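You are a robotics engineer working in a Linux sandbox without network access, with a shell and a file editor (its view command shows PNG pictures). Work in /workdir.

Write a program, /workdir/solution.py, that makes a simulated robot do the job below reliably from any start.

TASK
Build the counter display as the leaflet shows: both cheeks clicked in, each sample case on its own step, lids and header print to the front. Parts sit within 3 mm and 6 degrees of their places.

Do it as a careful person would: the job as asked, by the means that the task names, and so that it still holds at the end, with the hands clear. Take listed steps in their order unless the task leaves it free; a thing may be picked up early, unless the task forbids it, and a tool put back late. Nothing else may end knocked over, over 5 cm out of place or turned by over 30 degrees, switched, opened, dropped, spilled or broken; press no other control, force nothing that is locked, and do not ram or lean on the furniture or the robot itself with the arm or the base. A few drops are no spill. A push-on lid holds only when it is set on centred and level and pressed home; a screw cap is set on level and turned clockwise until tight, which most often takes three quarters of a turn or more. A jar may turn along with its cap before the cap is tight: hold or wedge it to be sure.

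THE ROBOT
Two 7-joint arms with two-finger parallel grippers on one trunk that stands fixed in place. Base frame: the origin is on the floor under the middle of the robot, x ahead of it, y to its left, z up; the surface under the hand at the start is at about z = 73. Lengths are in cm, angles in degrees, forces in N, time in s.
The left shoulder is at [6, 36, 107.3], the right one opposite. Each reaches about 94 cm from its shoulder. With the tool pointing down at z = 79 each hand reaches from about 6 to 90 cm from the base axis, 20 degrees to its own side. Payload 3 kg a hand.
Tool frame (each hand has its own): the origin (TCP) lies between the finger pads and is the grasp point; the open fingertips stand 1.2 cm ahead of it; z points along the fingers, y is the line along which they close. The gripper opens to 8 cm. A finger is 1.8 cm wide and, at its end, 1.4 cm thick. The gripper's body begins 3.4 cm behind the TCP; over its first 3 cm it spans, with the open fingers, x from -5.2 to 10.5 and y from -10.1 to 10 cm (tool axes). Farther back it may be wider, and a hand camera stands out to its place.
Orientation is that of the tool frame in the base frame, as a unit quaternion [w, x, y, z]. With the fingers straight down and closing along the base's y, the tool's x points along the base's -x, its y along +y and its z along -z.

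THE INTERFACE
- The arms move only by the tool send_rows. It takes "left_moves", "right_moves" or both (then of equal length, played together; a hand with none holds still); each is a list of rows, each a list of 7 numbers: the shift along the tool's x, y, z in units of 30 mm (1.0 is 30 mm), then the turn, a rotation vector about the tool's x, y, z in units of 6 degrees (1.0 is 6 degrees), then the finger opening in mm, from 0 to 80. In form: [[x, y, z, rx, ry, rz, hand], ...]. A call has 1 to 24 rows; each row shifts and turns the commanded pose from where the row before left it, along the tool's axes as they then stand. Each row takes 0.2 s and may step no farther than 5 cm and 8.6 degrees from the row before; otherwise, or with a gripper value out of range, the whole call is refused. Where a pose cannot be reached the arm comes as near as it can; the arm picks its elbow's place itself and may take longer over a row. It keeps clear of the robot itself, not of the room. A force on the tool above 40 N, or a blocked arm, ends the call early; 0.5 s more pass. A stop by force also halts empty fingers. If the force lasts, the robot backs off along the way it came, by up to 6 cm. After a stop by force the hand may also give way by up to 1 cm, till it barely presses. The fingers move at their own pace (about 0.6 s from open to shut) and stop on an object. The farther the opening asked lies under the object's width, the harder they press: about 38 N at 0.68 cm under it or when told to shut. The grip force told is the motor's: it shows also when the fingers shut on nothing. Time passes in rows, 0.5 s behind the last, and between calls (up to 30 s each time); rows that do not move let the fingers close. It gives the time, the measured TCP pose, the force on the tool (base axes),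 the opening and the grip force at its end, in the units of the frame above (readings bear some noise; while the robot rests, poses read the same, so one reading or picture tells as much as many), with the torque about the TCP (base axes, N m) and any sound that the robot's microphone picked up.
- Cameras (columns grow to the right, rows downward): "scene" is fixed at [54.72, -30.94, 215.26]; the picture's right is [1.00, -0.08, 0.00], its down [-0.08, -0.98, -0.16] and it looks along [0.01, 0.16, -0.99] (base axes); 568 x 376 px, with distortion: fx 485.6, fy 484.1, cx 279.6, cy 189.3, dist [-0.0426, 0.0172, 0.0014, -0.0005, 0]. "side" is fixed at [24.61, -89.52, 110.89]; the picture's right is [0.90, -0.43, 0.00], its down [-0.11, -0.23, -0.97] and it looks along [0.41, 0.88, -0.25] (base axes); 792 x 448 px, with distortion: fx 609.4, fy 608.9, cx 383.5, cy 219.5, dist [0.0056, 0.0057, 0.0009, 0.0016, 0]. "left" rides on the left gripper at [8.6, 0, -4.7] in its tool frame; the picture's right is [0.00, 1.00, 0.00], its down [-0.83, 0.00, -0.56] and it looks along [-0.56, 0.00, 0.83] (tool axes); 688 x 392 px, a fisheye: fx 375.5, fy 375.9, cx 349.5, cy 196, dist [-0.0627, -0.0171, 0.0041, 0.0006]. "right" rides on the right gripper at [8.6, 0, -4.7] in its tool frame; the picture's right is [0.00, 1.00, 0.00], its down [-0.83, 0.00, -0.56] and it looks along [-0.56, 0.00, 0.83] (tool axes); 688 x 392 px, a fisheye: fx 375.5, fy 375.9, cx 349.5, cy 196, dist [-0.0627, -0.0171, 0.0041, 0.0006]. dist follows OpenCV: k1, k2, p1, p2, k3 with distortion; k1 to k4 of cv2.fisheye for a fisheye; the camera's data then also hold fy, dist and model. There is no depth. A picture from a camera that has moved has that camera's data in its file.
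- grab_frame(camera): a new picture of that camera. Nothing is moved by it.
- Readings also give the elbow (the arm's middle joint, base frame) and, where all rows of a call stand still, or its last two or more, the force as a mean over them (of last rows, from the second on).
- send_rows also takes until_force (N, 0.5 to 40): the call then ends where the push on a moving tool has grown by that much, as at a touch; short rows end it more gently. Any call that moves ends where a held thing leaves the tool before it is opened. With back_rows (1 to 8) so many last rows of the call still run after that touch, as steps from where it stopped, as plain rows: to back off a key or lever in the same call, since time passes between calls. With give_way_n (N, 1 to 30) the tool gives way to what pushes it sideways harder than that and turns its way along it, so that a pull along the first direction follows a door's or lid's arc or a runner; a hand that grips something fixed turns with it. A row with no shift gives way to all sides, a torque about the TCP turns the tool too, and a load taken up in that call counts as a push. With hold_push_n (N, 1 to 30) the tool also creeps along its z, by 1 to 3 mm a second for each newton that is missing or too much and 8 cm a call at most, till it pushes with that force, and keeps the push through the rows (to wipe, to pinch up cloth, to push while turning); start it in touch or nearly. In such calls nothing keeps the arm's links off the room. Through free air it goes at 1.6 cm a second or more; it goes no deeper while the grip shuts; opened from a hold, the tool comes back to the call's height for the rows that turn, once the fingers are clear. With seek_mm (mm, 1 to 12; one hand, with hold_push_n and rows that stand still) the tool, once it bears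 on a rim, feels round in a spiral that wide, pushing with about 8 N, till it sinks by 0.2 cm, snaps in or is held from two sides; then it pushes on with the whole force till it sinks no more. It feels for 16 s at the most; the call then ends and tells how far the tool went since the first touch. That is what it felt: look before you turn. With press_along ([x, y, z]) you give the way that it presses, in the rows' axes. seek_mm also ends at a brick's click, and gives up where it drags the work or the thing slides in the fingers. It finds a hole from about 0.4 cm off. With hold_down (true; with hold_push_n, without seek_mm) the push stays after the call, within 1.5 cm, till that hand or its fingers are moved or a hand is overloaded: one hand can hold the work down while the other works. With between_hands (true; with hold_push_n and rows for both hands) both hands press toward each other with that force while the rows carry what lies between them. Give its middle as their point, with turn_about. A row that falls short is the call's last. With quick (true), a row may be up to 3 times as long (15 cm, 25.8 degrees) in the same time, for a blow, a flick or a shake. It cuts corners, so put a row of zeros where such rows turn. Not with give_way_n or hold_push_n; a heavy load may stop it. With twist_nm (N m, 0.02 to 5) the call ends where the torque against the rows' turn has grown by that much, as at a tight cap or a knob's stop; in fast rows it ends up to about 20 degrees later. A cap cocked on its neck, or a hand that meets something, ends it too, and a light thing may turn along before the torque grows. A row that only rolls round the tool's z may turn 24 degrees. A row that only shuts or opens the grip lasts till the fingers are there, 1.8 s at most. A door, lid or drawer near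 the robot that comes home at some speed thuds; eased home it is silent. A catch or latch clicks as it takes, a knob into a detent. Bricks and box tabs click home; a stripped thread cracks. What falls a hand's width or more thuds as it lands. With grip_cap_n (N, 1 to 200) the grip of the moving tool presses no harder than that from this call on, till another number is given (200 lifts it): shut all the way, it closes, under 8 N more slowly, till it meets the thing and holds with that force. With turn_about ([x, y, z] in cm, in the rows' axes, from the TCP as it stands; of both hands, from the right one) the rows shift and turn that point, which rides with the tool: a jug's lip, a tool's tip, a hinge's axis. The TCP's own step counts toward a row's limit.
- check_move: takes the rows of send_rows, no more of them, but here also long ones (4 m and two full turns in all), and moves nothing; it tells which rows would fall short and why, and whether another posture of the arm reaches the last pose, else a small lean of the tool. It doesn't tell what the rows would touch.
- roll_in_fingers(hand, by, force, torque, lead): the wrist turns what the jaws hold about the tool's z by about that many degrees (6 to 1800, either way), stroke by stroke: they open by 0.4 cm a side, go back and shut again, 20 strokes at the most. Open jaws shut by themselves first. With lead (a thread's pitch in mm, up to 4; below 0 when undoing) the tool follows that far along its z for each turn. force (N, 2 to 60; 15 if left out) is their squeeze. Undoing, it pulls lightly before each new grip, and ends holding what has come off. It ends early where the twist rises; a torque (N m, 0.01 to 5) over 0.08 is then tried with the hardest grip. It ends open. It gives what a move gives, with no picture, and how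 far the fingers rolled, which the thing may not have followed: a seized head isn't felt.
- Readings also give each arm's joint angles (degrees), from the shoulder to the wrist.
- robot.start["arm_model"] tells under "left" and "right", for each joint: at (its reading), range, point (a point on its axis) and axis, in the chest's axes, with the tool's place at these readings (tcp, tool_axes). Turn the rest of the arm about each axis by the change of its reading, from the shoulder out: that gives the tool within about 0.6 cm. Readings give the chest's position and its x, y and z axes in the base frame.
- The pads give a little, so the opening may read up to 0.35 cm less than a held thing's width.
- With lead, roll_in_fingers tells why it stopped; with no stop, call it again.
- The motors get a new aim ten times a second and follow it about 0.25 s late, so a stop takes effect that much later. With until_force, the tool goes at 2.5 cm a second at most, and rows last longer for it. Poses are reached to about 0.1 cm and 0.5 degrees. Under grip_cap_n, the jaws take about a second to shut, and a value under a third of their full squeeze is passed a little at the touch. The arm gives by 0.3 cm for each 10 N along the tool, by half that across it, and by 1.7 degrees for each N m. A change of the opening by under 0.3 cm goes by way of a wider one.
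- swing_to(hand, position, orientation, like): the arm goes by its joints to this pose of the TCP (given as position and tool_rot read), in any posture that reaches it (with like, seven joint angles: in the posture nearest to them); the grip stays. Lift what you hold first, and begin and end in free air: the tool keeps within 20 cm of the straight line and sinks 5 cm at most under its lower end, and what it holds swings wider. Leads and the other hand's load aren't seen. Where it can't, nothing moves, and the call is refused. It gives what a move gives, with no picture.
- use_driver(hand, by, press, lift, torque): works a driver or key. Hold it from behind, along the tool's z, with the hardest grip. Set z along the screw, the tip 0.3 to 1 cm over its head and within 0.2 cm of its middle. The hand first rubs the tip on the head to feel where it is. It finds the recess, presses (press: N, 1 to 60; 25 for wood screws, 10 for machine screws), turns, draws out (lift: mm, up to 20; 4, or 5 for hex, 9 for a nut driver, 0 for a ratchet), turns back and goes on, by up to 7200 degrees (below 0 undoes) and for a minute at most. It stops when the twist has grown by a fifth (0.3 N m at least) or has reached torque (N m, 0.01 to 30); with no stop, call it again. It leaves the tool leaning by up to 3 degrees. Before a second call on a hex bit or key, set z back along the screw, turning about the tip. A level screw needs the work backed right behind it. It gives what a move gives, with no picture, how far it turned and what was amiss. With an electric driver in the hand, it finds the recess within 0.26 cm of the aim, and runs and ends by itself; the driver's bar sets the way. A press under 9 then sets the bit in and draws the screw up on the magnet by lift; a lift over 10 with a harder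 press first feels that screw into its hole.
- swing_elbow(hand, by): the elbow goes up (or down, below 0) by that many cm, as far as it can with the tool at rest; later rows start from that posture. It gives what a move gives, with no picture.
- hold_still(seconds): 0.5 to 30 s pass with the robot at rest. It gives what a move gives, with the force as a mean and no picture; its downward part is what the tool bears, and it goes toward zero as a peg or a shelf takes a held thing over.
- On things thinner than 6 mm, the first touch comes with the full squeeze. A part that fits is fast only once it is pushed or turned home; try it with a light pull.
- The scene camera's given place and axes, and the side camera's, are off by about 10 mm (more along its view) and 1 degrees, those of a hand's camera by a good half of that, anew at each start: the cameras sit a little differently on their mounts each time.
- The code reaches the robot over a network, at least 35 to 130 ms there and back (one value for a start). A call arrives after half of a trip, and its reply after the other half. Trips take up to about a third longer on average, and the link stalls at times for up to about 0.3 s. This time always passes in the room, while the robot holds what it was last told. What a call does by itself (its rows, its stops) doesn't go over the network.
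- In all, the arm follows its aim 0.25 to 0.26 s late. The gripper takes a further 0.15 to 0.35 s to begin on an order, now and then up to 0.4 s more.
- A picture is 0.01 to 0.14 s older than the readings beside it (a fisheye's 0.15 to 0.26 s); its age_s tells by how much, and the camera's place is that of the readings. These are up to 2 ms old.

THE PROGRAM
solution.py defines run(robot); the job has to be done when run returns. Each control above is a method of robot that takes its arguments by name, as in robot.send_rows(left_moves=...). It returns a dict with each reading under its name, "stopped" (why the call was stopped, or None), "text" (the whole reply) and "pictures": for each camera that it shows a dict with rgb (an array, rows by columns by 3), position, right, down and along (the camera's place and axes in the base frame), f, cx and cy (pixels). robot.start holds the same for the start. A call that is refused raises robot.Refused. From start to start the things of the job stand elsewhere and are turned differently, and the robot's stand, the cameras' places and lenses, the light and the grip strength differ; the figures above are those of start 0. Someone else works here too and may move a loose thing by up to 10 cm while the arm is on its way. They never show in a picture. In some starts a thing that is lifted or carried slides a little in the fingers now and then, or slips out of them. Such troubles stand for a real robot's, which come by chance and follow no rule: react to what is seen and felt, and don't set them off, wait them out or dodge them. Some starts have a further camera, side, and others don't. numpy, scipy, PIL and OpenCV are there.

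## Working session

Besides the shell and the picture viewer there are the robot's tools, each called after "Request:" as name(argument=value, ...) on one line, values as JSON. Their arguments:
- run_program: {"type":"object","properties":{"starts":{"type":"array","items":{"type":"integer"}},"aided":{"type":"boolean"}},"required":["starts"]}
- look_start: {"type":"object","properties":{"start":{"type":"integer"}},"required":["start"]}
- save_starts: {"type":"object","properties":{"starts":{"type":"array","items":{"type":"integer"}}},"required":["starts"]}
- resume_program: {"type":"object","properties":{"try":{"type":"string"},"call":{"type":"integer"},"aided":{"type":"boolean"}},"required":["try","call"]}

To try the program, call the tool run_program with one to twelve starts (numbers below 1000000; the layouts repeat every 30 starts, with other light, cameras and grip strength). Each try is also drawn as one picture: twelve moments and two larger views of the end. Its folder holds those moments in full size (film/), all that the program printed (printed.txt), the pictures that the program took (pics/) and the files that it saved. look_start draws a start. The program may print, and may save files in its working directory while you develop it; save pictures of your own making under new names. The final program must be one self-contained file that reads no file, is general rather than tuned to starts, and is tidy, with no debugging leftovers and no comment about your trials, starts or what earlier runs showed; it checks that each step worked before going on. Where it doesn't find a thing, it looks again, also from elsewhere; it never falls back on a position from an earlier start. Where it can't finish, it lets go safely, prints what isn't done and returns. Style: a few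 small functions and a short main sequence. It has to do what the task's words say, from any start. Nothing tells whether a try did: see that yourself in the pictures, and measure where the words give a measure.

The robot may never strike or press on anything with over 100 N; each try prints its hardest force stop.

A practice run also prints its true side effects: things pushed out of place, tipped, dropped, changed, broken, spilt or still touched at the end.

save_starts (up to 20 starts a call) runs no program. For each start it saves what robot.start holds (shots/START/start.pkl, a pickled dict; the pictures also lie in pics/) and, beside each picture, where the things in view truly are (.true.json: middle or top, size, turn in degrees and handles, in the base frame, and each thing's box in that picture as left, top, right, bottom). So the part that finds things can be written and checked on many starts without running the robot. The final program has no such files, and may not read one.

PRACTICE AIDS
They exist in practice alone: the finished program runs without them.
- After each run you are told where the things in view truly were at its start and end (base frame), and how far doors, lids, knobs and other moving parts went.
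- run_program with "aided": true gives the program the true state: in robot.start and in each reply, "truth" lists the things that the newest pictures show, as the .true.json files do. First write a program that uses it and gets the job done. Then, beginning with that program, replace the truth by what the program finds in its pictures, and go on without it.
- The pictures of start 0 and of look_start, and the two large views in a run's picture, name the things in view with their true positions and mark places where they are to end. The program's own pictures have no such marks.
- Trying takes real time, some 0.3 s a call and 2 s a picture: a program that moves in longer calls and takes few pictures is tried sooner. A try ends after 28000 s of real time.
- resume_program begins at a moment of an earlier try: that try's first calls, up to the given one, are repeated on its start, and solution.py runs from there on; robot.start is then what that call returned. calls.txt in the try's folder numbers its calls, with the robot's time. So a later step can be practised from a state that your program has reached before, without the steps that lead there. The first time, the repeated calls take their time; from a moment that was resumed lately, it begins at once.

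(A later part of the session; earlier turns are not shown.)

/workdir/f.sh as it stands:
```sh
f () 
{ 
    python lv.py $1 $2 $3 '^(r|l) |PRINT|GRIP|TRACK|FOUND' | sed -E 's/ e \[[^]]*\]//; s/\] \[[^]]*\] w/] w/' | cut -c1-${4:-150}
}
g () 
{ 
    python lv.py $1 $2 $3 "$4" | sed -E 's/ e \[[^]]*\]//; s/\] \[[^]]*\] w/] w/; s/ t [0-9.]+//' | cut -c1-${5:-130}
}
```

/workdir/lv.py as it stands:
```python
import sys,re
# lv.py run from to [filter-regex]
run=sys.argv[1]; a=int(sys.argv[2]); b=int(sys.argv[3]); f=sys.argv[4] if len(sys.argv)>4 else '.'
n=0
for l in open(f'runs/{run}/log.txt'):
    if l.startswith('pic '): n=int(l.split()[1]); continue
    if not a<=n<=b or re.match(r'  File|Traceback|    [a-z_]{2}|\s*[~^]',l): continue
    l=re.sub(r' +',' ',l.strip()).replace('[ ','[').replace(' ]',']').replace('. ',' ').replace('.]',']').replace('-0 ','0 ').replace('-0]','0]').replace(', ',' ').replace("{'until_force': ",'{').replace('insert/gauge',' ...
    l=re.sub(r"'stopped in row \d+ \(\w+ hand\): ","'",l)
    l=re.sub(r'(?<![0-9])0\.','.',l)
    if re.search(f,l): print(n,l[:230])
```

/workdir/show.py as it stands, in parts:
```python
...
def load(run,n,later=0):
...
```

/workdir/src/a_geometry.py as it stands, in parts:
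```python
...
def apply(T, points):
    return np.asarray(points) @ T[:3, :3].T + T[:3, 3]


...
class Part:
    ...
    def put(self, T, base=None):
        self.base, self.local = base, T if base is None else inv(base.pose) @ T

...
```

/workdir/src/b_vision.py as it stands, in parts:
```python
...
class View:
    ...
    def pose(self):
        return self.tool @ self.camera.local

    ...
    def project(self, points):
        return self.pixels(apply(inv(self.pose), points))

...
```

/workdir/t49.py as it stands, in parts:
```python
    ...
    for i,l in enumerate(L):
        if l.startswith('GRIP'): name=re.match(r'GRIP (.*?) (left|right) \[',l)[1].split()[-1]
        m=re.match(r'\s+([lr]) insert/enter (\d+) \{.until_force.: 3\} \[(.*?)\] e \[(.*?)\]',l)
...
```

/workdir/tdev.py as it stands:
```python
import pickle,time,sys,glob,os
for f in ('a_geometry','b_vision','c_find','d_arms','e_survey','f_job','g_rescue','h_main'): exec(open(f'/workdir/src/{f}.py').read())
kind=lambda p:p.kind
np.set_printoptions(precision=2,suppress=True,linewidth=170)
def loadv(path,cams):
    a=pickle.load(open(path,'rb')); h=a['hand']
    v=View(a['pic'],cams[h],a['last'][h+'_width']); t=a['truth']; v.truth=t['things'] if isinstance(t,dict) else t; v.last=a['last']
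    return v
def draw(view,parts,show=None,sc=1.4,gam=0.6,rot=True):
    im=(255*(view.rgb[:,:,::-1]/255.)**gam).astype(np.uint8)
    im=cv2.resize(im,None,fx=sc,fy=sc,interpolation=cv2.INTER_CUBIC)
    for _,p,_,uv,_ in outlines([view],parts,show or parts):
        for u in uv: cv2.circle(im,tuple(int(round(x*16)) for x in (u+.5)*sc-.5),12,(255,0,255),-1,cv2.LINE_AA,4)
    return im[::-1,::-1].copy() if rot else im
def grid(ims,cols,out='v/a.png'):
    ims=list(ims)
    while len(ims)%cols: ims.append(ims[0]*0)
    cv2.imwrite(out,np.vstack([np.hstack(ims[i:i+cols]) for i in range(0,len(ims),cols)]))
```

View /workdir/v/a.png

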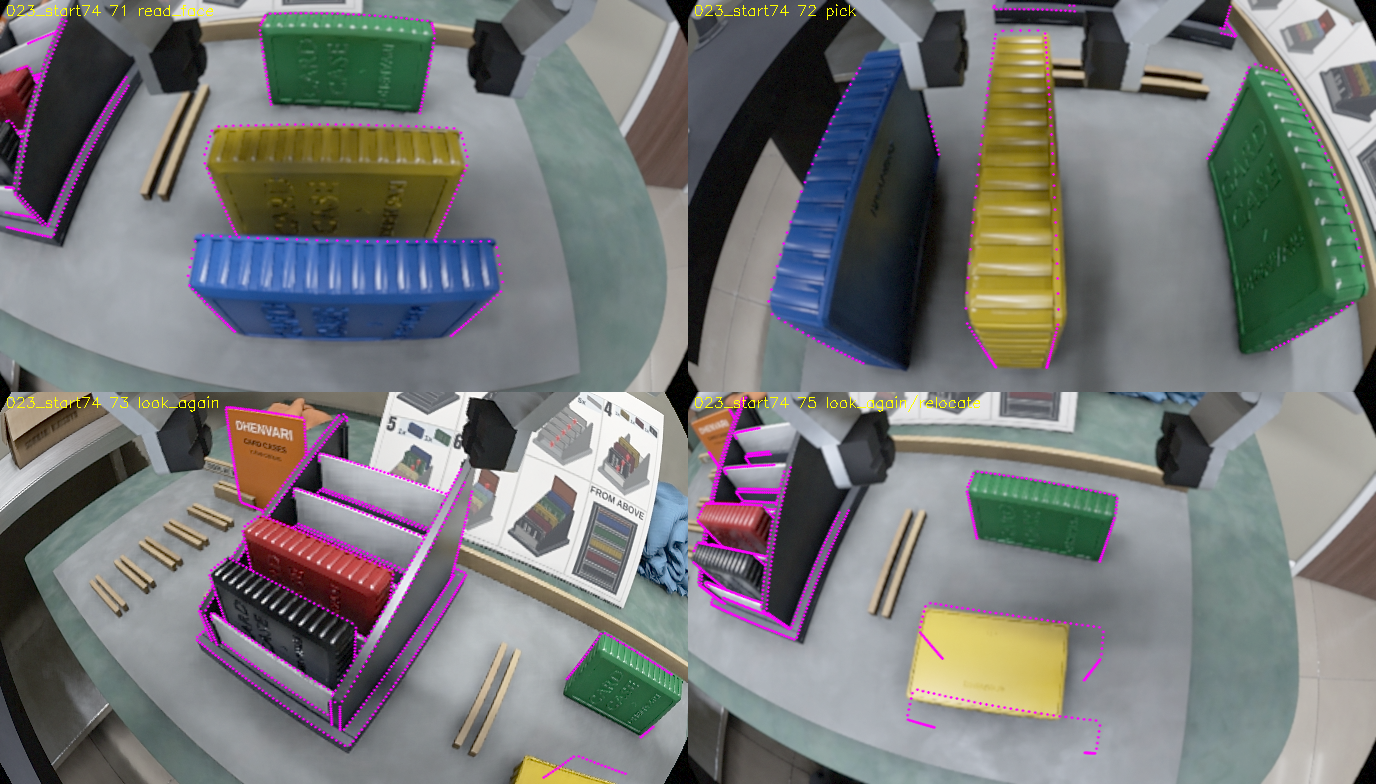

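```bash
cd /workdir; . ./f.sh; g 023_start89 34 41 '^(r|l) |PRINT|GRIP|TRACK|FOUND|WANT' 170; python show.py 023_start89 2 1 34 35 38 39
```

```text
34 TRACK pick white lip moved [0 0 0 0 -.03 -.07] err [0 0 0 .15 0] sup .78
34 l pick 1 [71.76 30.53 79.87] F [.1 .8 -.2] w 2.18
34 l pick 6 {4} [71.66 30.63 77.19] F [.1 -.4 -.4] w 2.18
34 l pick 4 [71.66 30.63 77.18] F [.9 .2 .2] w .26
34 l insert 3 [71.7 30.64 79.26] F [-.2 -1.2 -.2] w .26
34 l insert 5 [71.94 30.97 97.14] F [-1.2 .3 .3] w .25
34 l insert 8 [57.29 3.18 97.42] F [.0 .0 .3] w .25
34 l insert 3 [57.21 3.21 86.88] F [.5 .7 2.3] w .25
34 r gauge 10 [43.94 -10.96 101.36] F [-.3 .1 .1] w 8.01
36 TRACK gauge foot moved [.06 0 0 0 0 .05] err [.03 .02 0 .37 0] sup .87
36 TRACK gauge white lip moved [0 -1.32 -2.29 -.8 .01 0] err [0 -2.86 1.58 .16 46] sup .36
36 PRINT the white lip cannot be made out in the fingers
36 l look_again 3 [57.35 3.13 96.03] F [-.1 .1 .2] w .25
36 l look_again 12 [44.69 41.8 110.08] F [.7 .6 .3] w .25
36 r look_again 14 [52.45 17.67 99.75] F [-.4 .5 -.1] w 8.01
37 TRACK look_again foot moved [-.13 .01 0 0 0 .02] err [-.1 .03 0 .39 0] sup .94
37 l insert 3 [44.82 41.82 112.18] F [.0 -.4 -.7] w .25
37 r insert 16 [45.23 -41.56 110.21] F [.4 -.2 -.9] w 8.01
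37 l insert 13 [57.37 4.11 95.52] F [.5 -.5 .3] w .25
37 l insert 2 [57.08 4.32 89.39] F [-.3 -.1 .7] w .25
37 r gauge 10 [45.34 -9.67 100.07] F [.1 -.2 -1.1] w 8.01
39 TRACK gauge foot moved [.12 -.05 0 0 0 -.05] err [.02 -.02 0 .34 0] sup .90
39 TRACK gauge white lip moved [0 -1.38 -2.35 .22 .01 0] err [0 -4.44 -.63 .4 48] sup .46
39 PRINT the white lip cannot be made out in the fingers
39 l 3 [57.26 4.59 101.14] F [.2 .3 -.7] w .25
39 l 9 [71.62 33.09 101.13] F [-.2 .0 .0] w .25
39 l 3 [71.72 33.21 93.08] F [.4 -.5 .5] w .25
39 l 41 {5} [71.6 33.34 86.45] F [-.2 .5 -.3] w .25 ['touch']
39 l 4 [71.61 33.35 86.46] F [-.2 .8 -.6] w 2.23
39 l 3 [71.55 33.45 92.25] F [-.4 -.3 .7] w 2.23
39 l look_again 4 [71.53 33.42 92.13] F [-.2 -.6 .2] w 3.32
39 l look_again 3 [71.75 33.28 97.11] F [.1 .3 -.4] w 3.32
39 r look_again 10 [45.16 -42.02 110.16] F [1.0 .3 .0] w 8.01
39 l look_again 19 [55.68 -7.75 99.35] F [1.2 .8 .1] w 8.01
40 l look_again 14 [45.12 41.65 109.8] F [-.4 .6 -.1] w 8.01
40 r look_again 14 [55.11 8.54 99.37] F [-.1 -.2 .9] w 8.01
41 TRACK look_again foot moved [-.03 0 0 0 0 -.02] err [-.01 -.02 0 .31 0] sup .94
41 r look_again/relocate 14 [45.1 -42.25 109.72] F [-.7 -.5 .1] w 8.01
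41 l look_again/relocate 6 [59.23 29.45 99.28] F [.1 .2 .2] w 8.01
```

View /workdir/v/a.png

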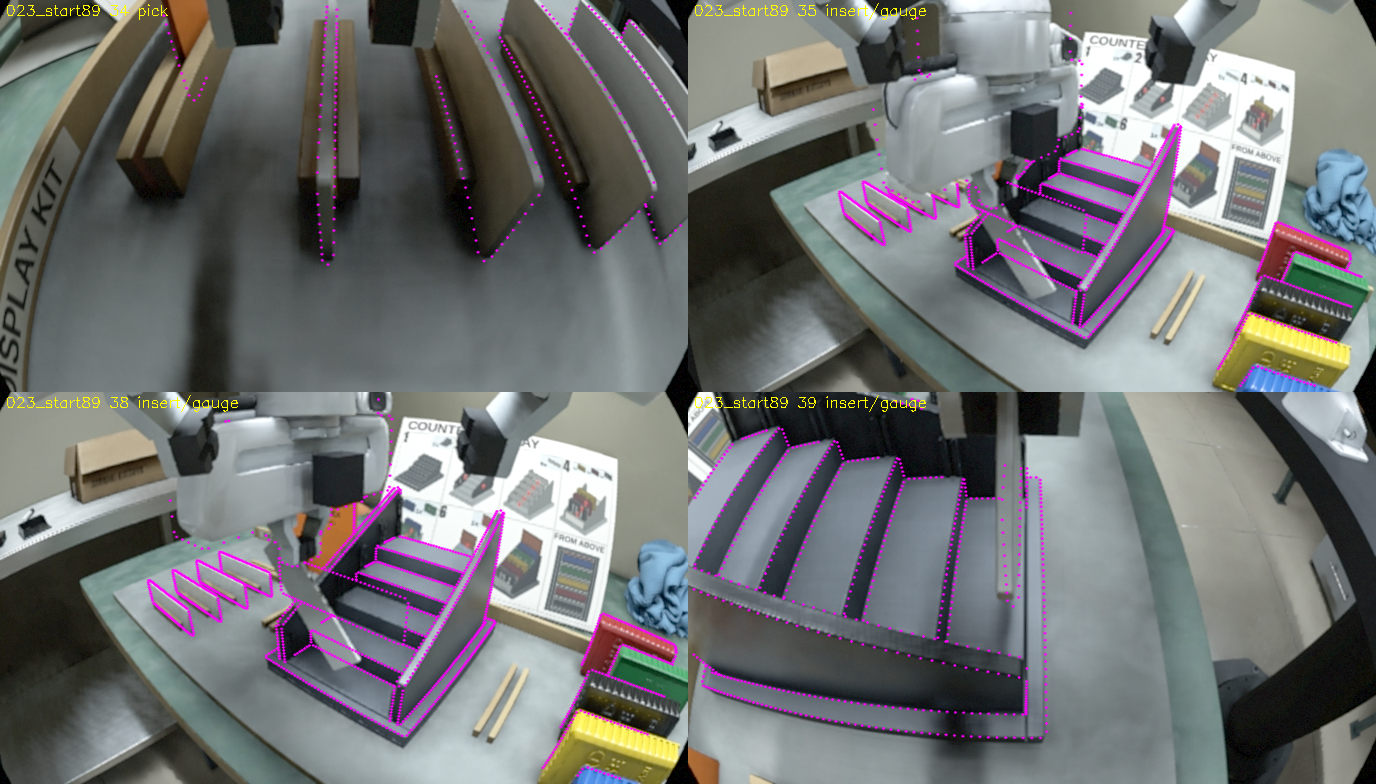

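```bash
cd /workdir; . ./f.sh; g 023_start89 66 68 '^(r|l) |PRINT|GRIP|TRACK|FOUND|WANT' 170 | head -40; g 023_start89 85 88 '^(r|l) |PRINT|GRIP|TRACK|FOUND|WANT' 170 | head -50
```

```text
66 TRACK inspect foot moved [.03 .01 0 0 0 -.05] err [-.01 -.01 0 -.02 0] sup .74
66 TRACK inspect white lip moved [0 0 .09 -.07 0 .03] err [0 -.11 .09 0 0] sup .85
66 l fetch 1 [69.41 .5 91.94] F [.0 -.3 .0] w 7.99
66 l fetch 9 [74.07 35.09 91.92] F [.7 -.6 .4] w 7.99
66 l fetch 1 [74.23 35.22 91.14] F [.1 -1.0 .1] w 7.99
67 TRACK fetch white lip moved [0 -.14 -.35 -2.79 -.03 -.01] err [.05 -.08 .54 -.03 92] sup .63
67 l fetch 4 [74.85 39.75 79.67] F [.8 .4 .2] w 5.42
67 l fetch 1 [74.6 39.53 79.65] F [.3 -.2 .3] w 5.42
67 l fetch 1 [74.54 39.39 79.36] F [.4 .3 -.1] w 5.42
67 l fetch 1 [74.53 39.45 78.97] F [-.4 -.3 .6] w 5.42
67 l fetch 30 {3} [74.53 39.48 75.46] F [-.3 .6 .4] w 5.42
67 l fetch 4 [74.56 39.48 75.47] F [-.8 -.7 -.4] w 3.69
67 l hand_over 3 [74.57 39.51 77.34] F [-2.1 -1.4 -1.4] w 3.69
67 WANT white lip [8.62 35.49 1.97 -1.21 -70.59 .49]
67 PRINT no hand can take the white lip to its place
67 r look_again 13 [55.89 8.89 99.46] F [.4 -.4 .3] w 8.01
68 TRACK look_again foot moved [.01 .02 0 0 0 .03] err [0 .01 0 0 0] sup .92
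68 l hand_over 3 [74.53 39.58 79.37] F [-1.0 -1.0 -1.1] w 3.69
68 WANT white lip [8.58 35.57 3.98 -1 -70.51 .34]
68 PRINT no hand can take the white lip to its place
68 l 2 [74.57 39.56 85.55] F [-.2 .5 .1] w 3.69
68 l 1 [74.56 39.41 86.55] F [-.2 -.4 -.2] w 3.69
68 l 41 {5} [74.58 39.46 75.86] F [.1 .8 1.0] w 3.7 ['touch']
68 l 4 [74.6 39.52 75.85] F [.1 -.5 -.5] w 4.41
68 l 3 [74.5 39.35 81.33] F [-.2 -.1 -.8] w 4.41
68 l look_again 4 [74.51 39.36 81.32] F [.3 -.8 .2] w 4.41
68 l look_again 3 [74.47 39.51 86.34] F [-.1 -.5 -.5] w 4.41
68 r look_again 14 [45.1 -42.1 110] F [.1 .6 -.4] w 8.01
68 l look_again 18 [55.54 -7.64 99.55] F [-.3 .0 -.2] w 8.0
85 TRACK fetch white lip moved [0 -.06 0 -.18 -.03 -.02] err [-.02 -.05 .15 .06 84] sup .86
85 l fetch 3 [74.25 39.58 79.63] F [-.4 .0 -1.2] w 5.59
85 l fetch 1 [74.39 39.4 79.58] F [.1 -.4 .1] w 5.59
85 l fetch 1 [74.49 39.36 79.34] F [.5 -1.0 -.7] w 5.59
85 l fetch 1 [74.52 39.45 79.04] F [-.5 .1 .9] w 5.59
85 l fetch 30 {3} [74.58 39.4 75.49] F [-.4 .2 -.1] w 5.59
85 l fetch 4 [74.56 39.4 75.49] F [-2.2 2.0 .7] w 3.71
85 l hand_over 3 [74.5 39.42 77.44] F [-.3 .2 -1.7] w 3.71
85 WANT white lip [8.67 35.43 2.57 .31 -92.56 -.51]
85 GRIP white lip right [0 -2.5 2.94] tips 1.60 lean 10 cpu .6
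85 r hand_over 1 [45.1 -41.84 109.89] F [.0 .3 .4] w 8.01
85 l hand_over 3 [74.19 39.4 86.23] F [.4 .0 -1.1] w 3.65
85 l hand_over 12 [56.39 -.05 103.2] F [-.4 .4 -.1] w 3.65
86 PRINT the right hand does not reach far enough
86 r look_again 4 [45.04 -41.89 109.86] F [.3 -.4 .5] w 3.35
86 r look_again 3 [44.94 -42.01 114.83] F [.3 -.1 -.4] w 3.35
86 l look_again 16 [44.85 42.21 109.8] F [-.3 -.3 -.9] w 3.65
86 r look_again 15 [50.25 12.5 94.72] F [-.5 .6 -.6] w 8.0
86 r look_again 1 [50.36 12.51 93.3] F [-.2 -1.0 .7] w 8.0
87 TRACK look_again foot moved [.04 -.08 0 0 0 -.14] err [.03 -.05 0 -.01 0] sup .90
87 l hand_over 3 [44.95 42.25 111.85] F [-.1 .1 .1] w 3.66
87 WANT white lip [-19.31 43.65 37.02 71.01 -71.35 67.95]
87 GRIP white lip right [0 -2.5 2.94] tips 1.60 lean 10 cpu .7
87 r hand_over 15 [44.85 -42.07 109.7] F [.8 .3 -.7] w 8.0
87 l hand_over 16 [55.92 .07 103.15] F [.0 1.1 .8] w 3.66
88 PRINT the right hand does not reach far enough
88 l 12 [74.4 39.09 86.66] F [.0 -1.0 .4] w 3.66
88 l 41 {5} [74.63 39.25 76.79] F [-.1 .1 .1] w .0 ['the held thing left the tool']
88 PRINT the white lip slipped out of the left hand
88 l look_again 4 [74.6 39.25 76.77] F [-.6 .1 .6] w 3.32
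88 l look_again 3 [74.81 39.3 81.81] F [-.2 .2 -.8] w 3.32
88 r look_again 4 [44.83 -42.12 109.58] F [-.5 .2 .6] w 3.29
88 r look_again 3 [44.73 -42.01 114.6] F [-.9 -.4 .2] w 3.29
88 l look_again 19 [55.55 -7.69 99.44] F [-.2 .7 .4] w 7.98
```

```bash
cd /workdir; for r in 017 018 019 020 021 022 023; do ls -d runs/${r}_* | wc -l; done | tr '\n' ' '; echo; for f in runs/01[7-9]_*/log.txt runs/02*_*/log.txt; do grep -h '^PRINT' $f | grep -v '^PRINT t ' | sed -E 's/(black|red|yellow|green|blue) case/case/; s/(left|right) //g; s/Not in place.*//' | sort -u; done | sort | uniq -c | sort -rn | head -40; grep -l 'cannot be made out' runs/*/log.txt
```

```text
1 2 1 4 2 12 12 
      5 PRINT the case slipped out of the hand
      4 PRINT no hand can take the white lip to its place
      3 PRINT the white lip slipped out of the hand
      3 PRINT the cheek does not go in
      2 PRINT the white lip was not found
      2 PRINT the white lip lies where the fingers cannot get at it
      2 PRINT the white lip cannot be made out in the fingers
      2 PRINT the header is no longer where it was
      2 PRINT the hand does not reach far enough
      2 PRINT the fingers missed the white lip
      2 PRINT the cheek was not found
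      2 PRINT the case was not found
      2 PRINT red sample [([72.7, -27.8, 78.2], -92.0, 0)]
      2 PRINT red sample [([69.2, -40.9, 75.4], -87.0, 90)]
      2 PRINT Stopped: the white lip could not be put in.  
      2 PRINT GAVE UP the white lip could not be put in
      1 PRINT the white lip is not to be seen in its place
      1 PRINT the hand was stopped: stopped in row 3 (hand): the force on the tool passed its limit at 40 N (the readings are from after the stop); the commanded pose is now the measured one
      1 PRINT the hand was stopped: stopped in row 3 (hand): the arm was blocked (hand on something outside); the commanded pose is now the measured one
      1 PRINT the hand was stopped: stopped in row 3 (hand): the arm was blocked (forearm on something outside); the commanded pose is now the measured one
      1 PRINT the hand was stopped: stopped in row 2 (hand): the arm was blocked (forearm on something outside); the commanded pose is now the measured one
      1 PRINT the hand was stopped: stopped in row 1 (hand): the arm was blocked (forearm on something outside); the commanded pose is now the measured one
      1 PRINT the hand finds no place to look from
      1 PRINT the foot is no longer where it was
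      1 PRINT the fingers missed the case
      1 PRINT the fingers met something at the case
      1 PRINT the face of the case cannot be seen
      1 PRINT the cheek slipped out of the hand
      1 PRINT the cheek is not to be seen in its place
      1 PRINT the case is no longer where it was
      1 PRINT red sample [([72.7, -32.9, 78.2], -92.0, 0)]
      1 PRINT red sample [([71.9, -40.8, 75.4], -87.0, 90)]
      1 PRINT red sample [([69.2, -45.9, 75.4], -89.0, 90)]
      1 PRINT red sample [([66.5, -46.0, 81.4], -89.0, 90)]
      1 PRINT red sample [([66.5, -41.1, 81.2], -87.0, 90)]
      1 PRINT no hand can take the case to its place
      1 PRINT Stopped: the case could not be put in.  
      1 PRINT GAVE UP the case could not be put in
      1 PRINT False [-0.7, 0.6, 0.4] 8.01
      1 PRINT 7.96 25.5
runs/020_start14/log.txt
runs/023_start89/log.txt
```

```bash
cd /workdir; . ./f.sh; grep -n -E 'FOUND|^pic (4[1-7]) ' runs/023_start89/log.txt | cut -c1-150 | sed -n 1,16p; python show.py 023_start89 2 1 43 67 85 86
```

```text
64:FOUND [('left cheek', 0.85), ('right cheek', 0.87)]
74:FOUND [('header', 0.83)]
80:FOUND [('white lip', 0.93), ('white lip', 0.75), ('white lip', 0.66), ('white lip', 0.78), ('white lip', 0.8)]
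119:FOUND [('black case', 0.9), ('red case', 0.88), ('yellow case', 0.88), ('green case', 0.94), ('blue case', 0.92)]
346:pic 41 right look_again t 350.1
353:pic 42 left look_again/relocate t 359.1
356:pic 43 left look_again/relocate t 364.1
359:pic 44 left look_again/relocate t 367.8
361:pic 45 left look_again/relocate t 372.3
364:pic 46 left look_again/relocate t 378.4
395:FOUND [('header', 0.81), ('white lip', 0.96)]
400:pic 47 left pick t 412.2
663:FOUND [('white lip', 0.96)]
738:FOUND [('white lip', 0.94)]
828:FOUND [('white lip', 0.94)]
```

View /workdir/v/a.png

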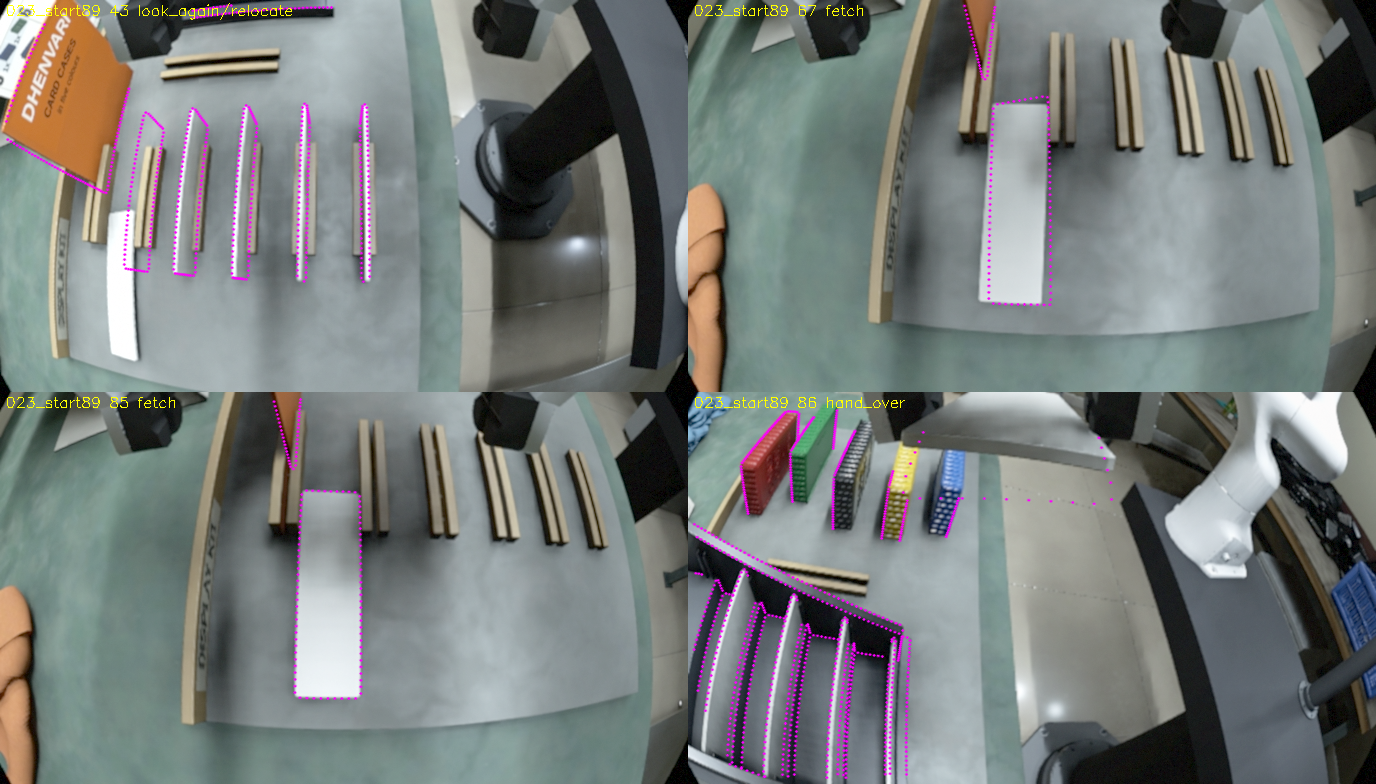

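```bash
cd /workdir; python vd.py '023*'; python t52.py '023*'; grep -H 'TRACK inspect .* case' runs/023_start8[067]/log.txt | sed -E 's/runs.023_//; s/.log.txt:TRACK inspect//; s/ +/ /g' | cut -c1-130; cat t50.py
```

```text
023_start66 foot [72.9, -4.3] -90 lips 5 dz 0.0 | bla 0.10,-0.02  red 0.10,0.05  yel 0.00,0.12  gre -0.00,-0.11  blu -0.10,0.06
023_start67 foot [72.7, -9.1] -91 lips 5 dz 0.0 | bla 0.10,-0.00  red 0.10,-0.07  yel -0.00,0.06  gre -0.10,0.20  blu 0.20,-0.07
023_start69 foot [62.6, 0.6] -90 lips 5 dz 0.0 | bla 0.10,0.13  red 0.00,-0.15  yel 0.00,-0.12  gre -0.10,-0.00  blu -0.10,0.12
023_start72 foot [67.6, -9.3] -90 lips 5 dz 0.0 | bla -0.00,0.09  red 0.10,-0.19  yel -0.10,-0.18  gre 0.10,0.04  blu 0.00,-0.24
023_start74 foot [52.6, -7.3] -91 lips 5 dz 0.0 | bla 0.10,0.25  red -0.10,-0.20  yel -8.83,-28.26 z-8.6 YAW5 TILT90!!  gre 0.39,-30.09 z-7.8!!  blu -53.77,-33.45 z-86.8 YAW-22 TILT90!!  hea -0.53,17.98 z-9.8!!
023_start77 foot [62.6, 0.6] -90 lips 5 dz 0.0 | bla -0.00,-0.02  red -0.00,-0.13  yel 0.10,0.06  gre 0.20,-0.05  blu -0.10,0.05
023_start80 foot [72.5, -9.4] -90 lips 5 dz 0.0 | bla -0.00,0.13  red -0.10,-0.15  yel 0.00,-0.32!!  gre -0.10,0.10  blu 0.00,0.02
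023_start81 foot [72.9, -4.3] -90 lips 5 dz 0.0 | bla 0.00,-0.05  red -0.00,0.06  yel 0.10,-0.03  gre -0.00,0.08  blu -0.20,-0.21!!
023_start84 foot [62.6, -4.4] -90 lips 5 dz 0.0 | bla 0.10,0.03  red 0.00,0.02  yel 0.00,0.21  gre -0.10,0.10  blu -0.00,-0.11
023_start86 foot [67.6, -9.2] -91 lips 5 dz 0.0 | bla -0.00,0.03  red 0.10,0.17  yel -0.00,0.40!!  gre -0.00,0.03  blu 0.00,-0.13
023_start87 foot [67.8, -9.3] -90 lips 5 dz 0.0 | bla 0.00,-0.00  red -0.20,-0.00  yel -0.10,0.10  gre -0.30,-0.00!!  blu 0.10,-0.20
023_start89 foot [67.5, 0.6] -90 lips 4 dz 0.0 | bla 6.05,-28.14 z-1.8!!  red 14.25,-28.42 z-3.8!!  yel -8.05,-27.85 z-5.8!!  gre 1.05,-31.63 z-7.8 YAW-178!!  blu -21.55,-29.76 z-9.8!!  hea -0.43,20.08 z-9.8!!
023_start66 64 red [ 0.1   0.2   3.6   0.08  0.32  0.12  0.    0.   -0.2 ]  4.50 lean 0 cpu 0.2
023_start66 76 green [-0.02 -0.33  3.45 -0.16 -0.   -0.38  0.    0.02 -0.07]  4.50 lean 0 cpu 0.1
023_start66 83 blue [ 0.02 -0.28  3.76  0.41 -0.23 -0.09  0.   -0.12 -0.12]  4.50 lean 20 cpu 0.1
023_start67 78 green [-0.06  0.23  3.49 -0.08 -0.16 -0.23  0.   -0.04 -0.03]  4.50 lean 0 cpu 0.1
023_start67 83 blue [ 0.25 -0.07  3.65  0.04 -0.06 -0.09  0.   -0.05 -0.03]  4.50 lean 5 cpu 0.1
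023_start69 66 red [-0.01 -0.2   3.55 -0.01 -0.16  0.07  0.    0.01  0.  ]  4.50 lean 0 cpu 0.2
023_start72 63 black [-0.02  0.2   3.59  0.03  0.32 -0.03  0.    0.02  0.1 ]  4.50 lean 0 cpu 0.2
023_start72 80 green [ 0.21  0.04  3.66  0.08  0.    0.02  0.   -0.11 -0.04]  4.50 lean 0 cpu 0.1
023_start72 89 blue [ 0.01 -0.2   3.68 -0.11  0.    0.1   0.   -0.01 -0.1 ]  4.50 lean 0 cpu 0.1
023_start74 65 black [ 0.08  0.2   3.65 -0.07  0.24  0.15  0.    0.02  0.2 ]  4.50 lean 0 cpu 0.2
023_start77 78 green [ 0.22  0.06  3.59 -0.   -0.    0.04  0.   -0.02 -0.06]  4.50 lean 0 cpu 0.1
023_start80 61 black [ 0.01  0.2   3.56  0.16  0.08  0.32  0.   -0.01  0.  ]  4.50 lean 0 cpu 0.2
023_start80 73 yellow [ 0.03 -0.29  3.59 -0.16  0.16  0.39  0.   -0.03 -0.01]  4.50 lean 0 cpu 0.2
023_start81 69 yellow [ 0.2  -0.13  3.63 -0.08 -0.16  0.14  0.   -0.1   0.13]  4.50 lean 0 cpu 0.2
023_start84 76 green [-0.02 -0.26  3.49  0.    0.08 -0.23  0.    0.02 -0.04]  4.50 lean 0 cpu 0.1
023_start84 85 blue [ 0.02  0.22  3.69  0.15 -0.08 -0.03  0.   -0.02 -0.02]  4.50 lean 0 cpu 0.1
023_start86 64 red [ 0.13  0.25  3.65 -0.15 -0.08 -0.05  0.   -0.03 -0.05]  4.50 lean 0 cpu 0.2
023_start86 69 yellow [ 0.09  0.23  3.51  0.08 -0.24  0.39  0.   -0.09  0.07]  4.50 lean 0 cpu 0.2
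023_start86 83 blue [ 0.01 -0.24  3.76  0.02  0.16  0.07  0.   -0.01  0.04]  4.50 lean 0 cpu 0.1
023_start87 83 blue [ 0.21 -0.23  3.68 -0.08  0.32  0.44  0.   -0.11  0.03]  4.50 lean 0 cpu 0.1
58 [ 0.02 -0.01  3.64 -0.03  0.    0.03  0.   -0.03 -0.  ] [0.08 0.15 0.13 0.17 0.17 0.2  0.   0.06 0.09]
[[ 1.    0.03 -0.09  0.22 -0.13  0.07]
 [ 0.03  1.   -0.09  0.13  0.03 -0.03]]
start80 black case moved [-0.04 0.04 0. -0. -0. 0.46] err [-0.07 -0.14 0. -0.84 0. ] sup 0.43
start80 red case moved [-0. -0.12 0. 0. -0. -0.26] err [ 0.05 0. 0. -0.67 0. ] sup 0.64
start80 yellow case moved [-0.06 -0.23 0. -0. -0. -0.53] err [-0.11 0.05 0. -1.74 0. ] sup 0.43
start80 green case moved [-0.06 0.11 0. 0. -0. -1.17] err [-0.04 -0.03 0. -0.33 0. ] sup 0.61
start80 blue case moved [ 0.02 0. 0. -0. 0. -0.5 ] err [-0.07 0.03 0. -0.97 0. ] sup 0.58
start86 black case moved [-0. -0.05 0. -0. -0. 0.28] err [-0.04 -0.04 0. -0.28 0. ] sup 0.81
start86 red case moved [-0.05 0.03 0. -0. -0. 0.9 ] err [-0.18 -0.12 0. 0.34 0. ] sup 0.68
start86 yellow case moved [-0.04 0.17 -0. -0. -0. 0.4 ] err [-0.08 -0.09 -0. -0.06 0. ] sup 0.76
start86 green case moved [-0.01 -0.05 0. 0. 0. -0.1 ] err [-0.09 -0.07 0. -0.49 0. ] sup 0.67
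start86 blue case moved [-0. -0.12 0. -0. 0. -0.03] err [-0.07 0.04 0. -0.6 0. ] sup 0.58
start87 black case moved [-0.01 0.04 -0. -0. -0. 0.35] err [-0.05 0. 0. 0.42 0. ] sup 0.71
start87 red case moved [-0.07 -0.02 0. -0. 0. -0.71] err [ 0.1 -0.03 0. -0.64 0. ] sup 0.70
start87 yellow case moved [ 0.01 0.19 -0. 0. 0. -0.82] err [ 0.05 0.09 0. -1.7 0. ] sup 0.67
start87 green case moved [-0.2 -0.03 0. 0. 0. 0.31] err [-0.02 -0.06 0. 0.38 0. ] sup 0.68
start87 blue case moved [-0. -0.01 0. -0. -0. 0.14] err [-0.19 0.14 0. 0.28 0. ] sup 0.68
# replay of case tracking with the new calibration
from show import *
import re
C=pickle.load(open('cal45.pkl','rb')); R=collections.defaultdict(list); out=[]
def ld(run,n):
    v,P,A=load(run,n); h='left' if A['left'].camera else 'right'; v.camera.local=C[run]['cams'][h]; return v,P,A,h
def err(p,vs):
    t=[t for v in vs for t in v.truth if (p.name.split()[0]+' sample' if p.kind=='case' else 'foot') in t['name']]
    return (apply(p.pose,(0,0,4))-t[-1]['centre'])[:2] if t else np.full(2,np.nan)
class Bn: pass
for run in list(C)[int(sys.argv[1])::2]:
    name=None; L=open(f'runs/{run}/log.txt').read().split('\n')
    for i,l in enumerate(L):
        m=re.match(r'TRACK (\S+) (\w+ case) moved',l)
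        if not m: continue
        n=int([x for x in L[:i] if x.startswith('pic ')][-1].split()[1]); tag=m[1]; name=m[2]
        v,P,A,h=ld(run,n); p=[q for q in P if q.name==name][0]
        if tag=='read_face':
            track([v],P,p,STANDING,(1,1,0,0,0,6),(.1,.1,1,1,1,1.5)); R[tag].append(err(p,[v])); last=p.pose
        if tag=='pick':
            if last[:3,0]@p.pose[:3,0]<0: last=last@turn(180)
            p.put(last); track([v],P,p,(0.2,0.1,0.01,0.01,0.2,1),(0.6,0,0,0,0,2),(0.05,1,1,1,0.5,1)); R[tag].append(err(p,[v]))
        if tag=='inspect':
            v0=ld(run,n-1)[0]; b=Bn(); b.foot=P[0]; th=P+list(A.values()); b.things=lambda:th; v0.camera=v.camera
            track_foot(b,[v0,v]); s=track([v0,v],th,p,ON_STEP,(0.6,0.5,0,0,0,4),(0.1,0.1,1,1,1,1)); R[tag].append(err(p,[v0,v])); R['foot'].append(err(P[0],[v0,v]))
            R['rel'].append(R[tag][-1]-R['foot'][-1]); out.append((run,n,name,R['rel'][-1],s))
for k,v in R.items(): print(k,len(v),np.nanmean(v,0),np.nanstd(v,0),np.nanmax(np.abs(v),0))
for o in out:
    if norm(o[3])>.17: print(o)
```

```bash
cd /workdir; cat tdev.py | head -60; cat > t53.py <<'E'
# zoomed inspection views with outline at the true pose
from show import *
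ims=[]
for a in sys.argv[1:]:
    run,n,name=a.split(':'); v,P,A=load(run,int(n)); p=[q for q in P if q.name==name+' case'][0]
    t=[t for t in v.truth if name+' sample' in t['name']][0]
    p.put(pose(np.array(t['centre'])-(0,0,4),(0,0,(t['yaw']+45)%90-45)))
    uv=v.project(apply(p.pose,(0,0,7)))
    im=draw(v,[p],sc=2.4); x,y=(uv*2.4).astype(int); x0=np.clip(x-380,0,im.shape[1]-760); y0=np.clip(y-170,0,im.shape[0]-340)
    ims.append(im[y0:y0+340,x0:x0+760].copy())
grid(ims,2)
E
grep -E 'pic .* inspect' runs/023_start86/log.txt | tail -10 | tr '\n' ';'
```

```text
import pickle,time,sys,glob,os
for f in ('a_geometry','b_vision','c_find','d_arms','e_survey','f_job','g_rescue','h_main'): exec(open(f'/workdir/src/{f}.py').read())
kind=lambda p:p.kind
np.set_printoptions(precision=2,suppress=True,linewidth=170)
def loadv(path,cams):
    a=pickle.load(open(path,'rb')); h=a['hand']
    v=View(a['pic'],cams[h],a['last'][h+'_width']); t=a['truth']; v.truth=t['things'] if isinstance(t,dict) else t; v.last=a['last']
    return v
def draw(view,parts,show=None,sc=1.4,gam=0.6,rot=True):
    im=(255*(view.rgb[:,:,::-1]/255.)**gam).astype(np.uint8)
    im=cv2.resize(im,None,fx=sc,fy=sc,interpolation=cv2.INTER_CUBIC)
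    for _,p,_,uv,_ in outlines([view],parts,show or parts):
        for u in uv: cv2.circle(im,tuple(int(round(x*16)) for x in (u+.5)*sc-.5),12,(255,0,255),-1,cv2.LINE_AA,4)
    return im[::-1,::-1].copy() if rot else im
def grid(ims,cols,out='v/a.png'):
    ims=list(ims)
    while len(ims)%cols: ims.append(ims[0]*0)
    cv2.imwrite(out,np.vstack([np.hstack(ims[i:i+cols]) for i in range(0,len(ims),cols)]))
pic 63 right inspect t 537.1;pic 64 right inspect t 541.7;pic 68 right inspect t 585.1;pic 69 right inspect t 589.7;pic 75 right inspect t 649.8;pic 76 right inspect t 658.1;pic 82 right inspect t 716.8;pic 83 right inspect t 724.9;pic 88 right inspect t 777.8;pic 89 left inspect t 778.9;
```

```bash
cd /workdir; python t53.py 023_start86:68:yellow 023_start86:69:yellow 023_start86:63:red 023_start86:64:red 023_start86:82:blue 023_start86:83:blue
```

```text
(no output)
```

View /workdir/v/a.png

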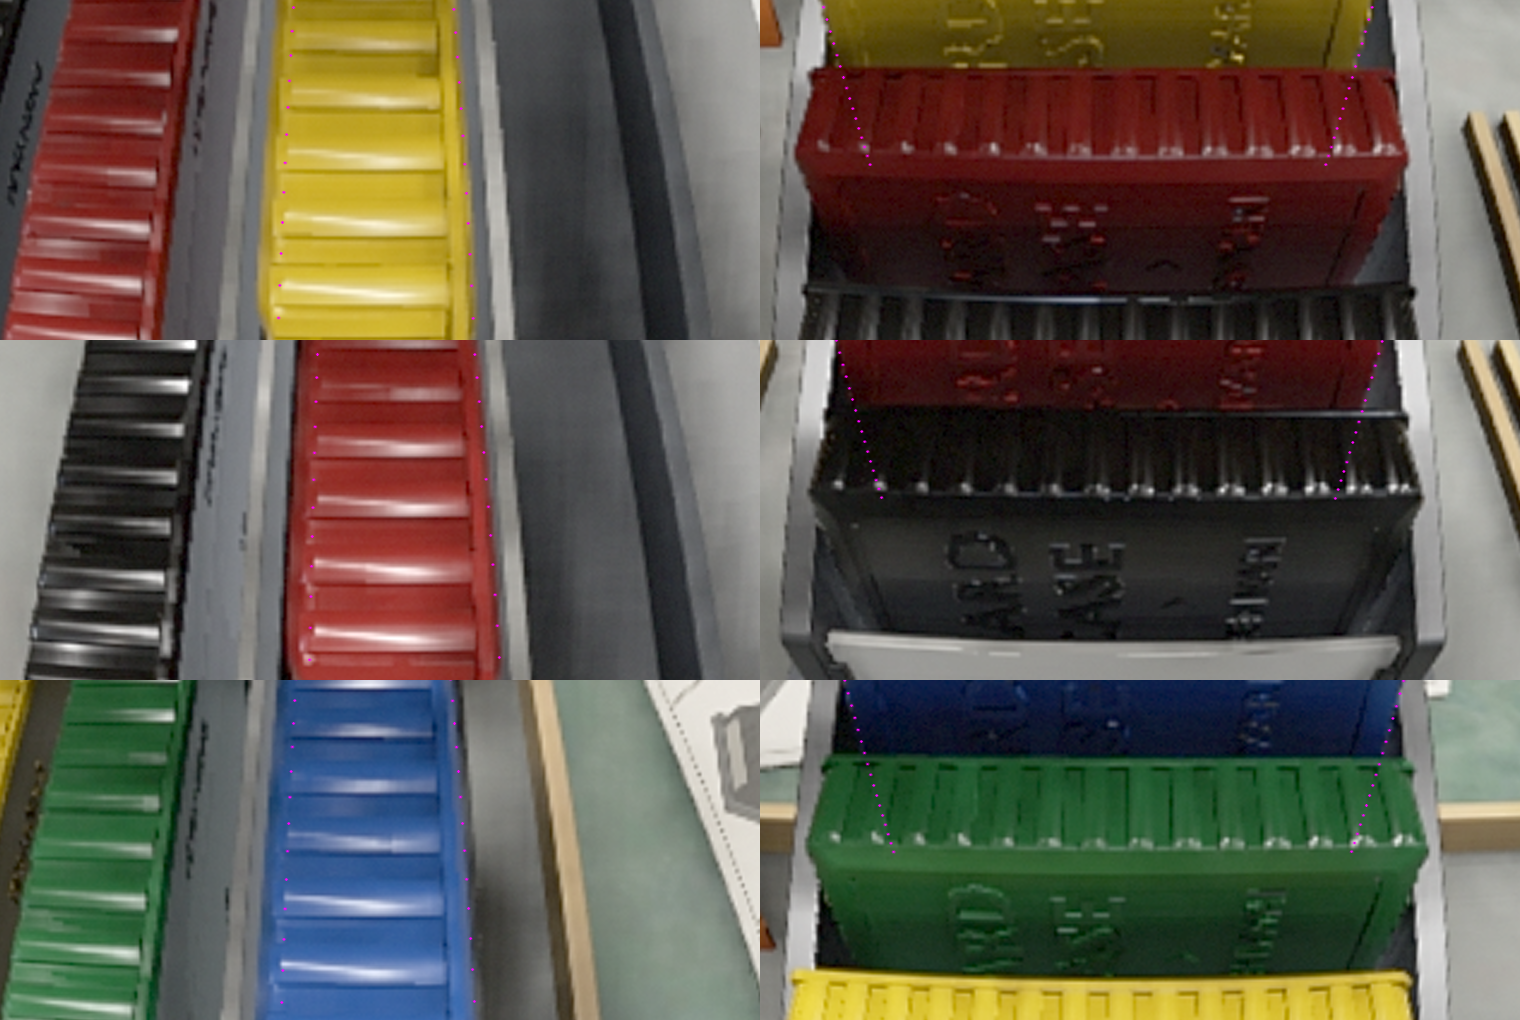

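```bash
cd /workdir; sed -i 's/im=draw(v,\[p\],sc=2.4); x,y=(uv\*2.4).astype(int);/im=draw(v,[p],sc=2.4); x,y=(np.array(im.shape[1::-1])-uv*2.4).astype(int);/' t53.py; python t53.py 023_start86:69:yellow 023_start86:64:red 023_start86:83:blue 023_start80:61:black 023_start80:73:yellow 023_start87:83:blue
```

```text
(no output)
```

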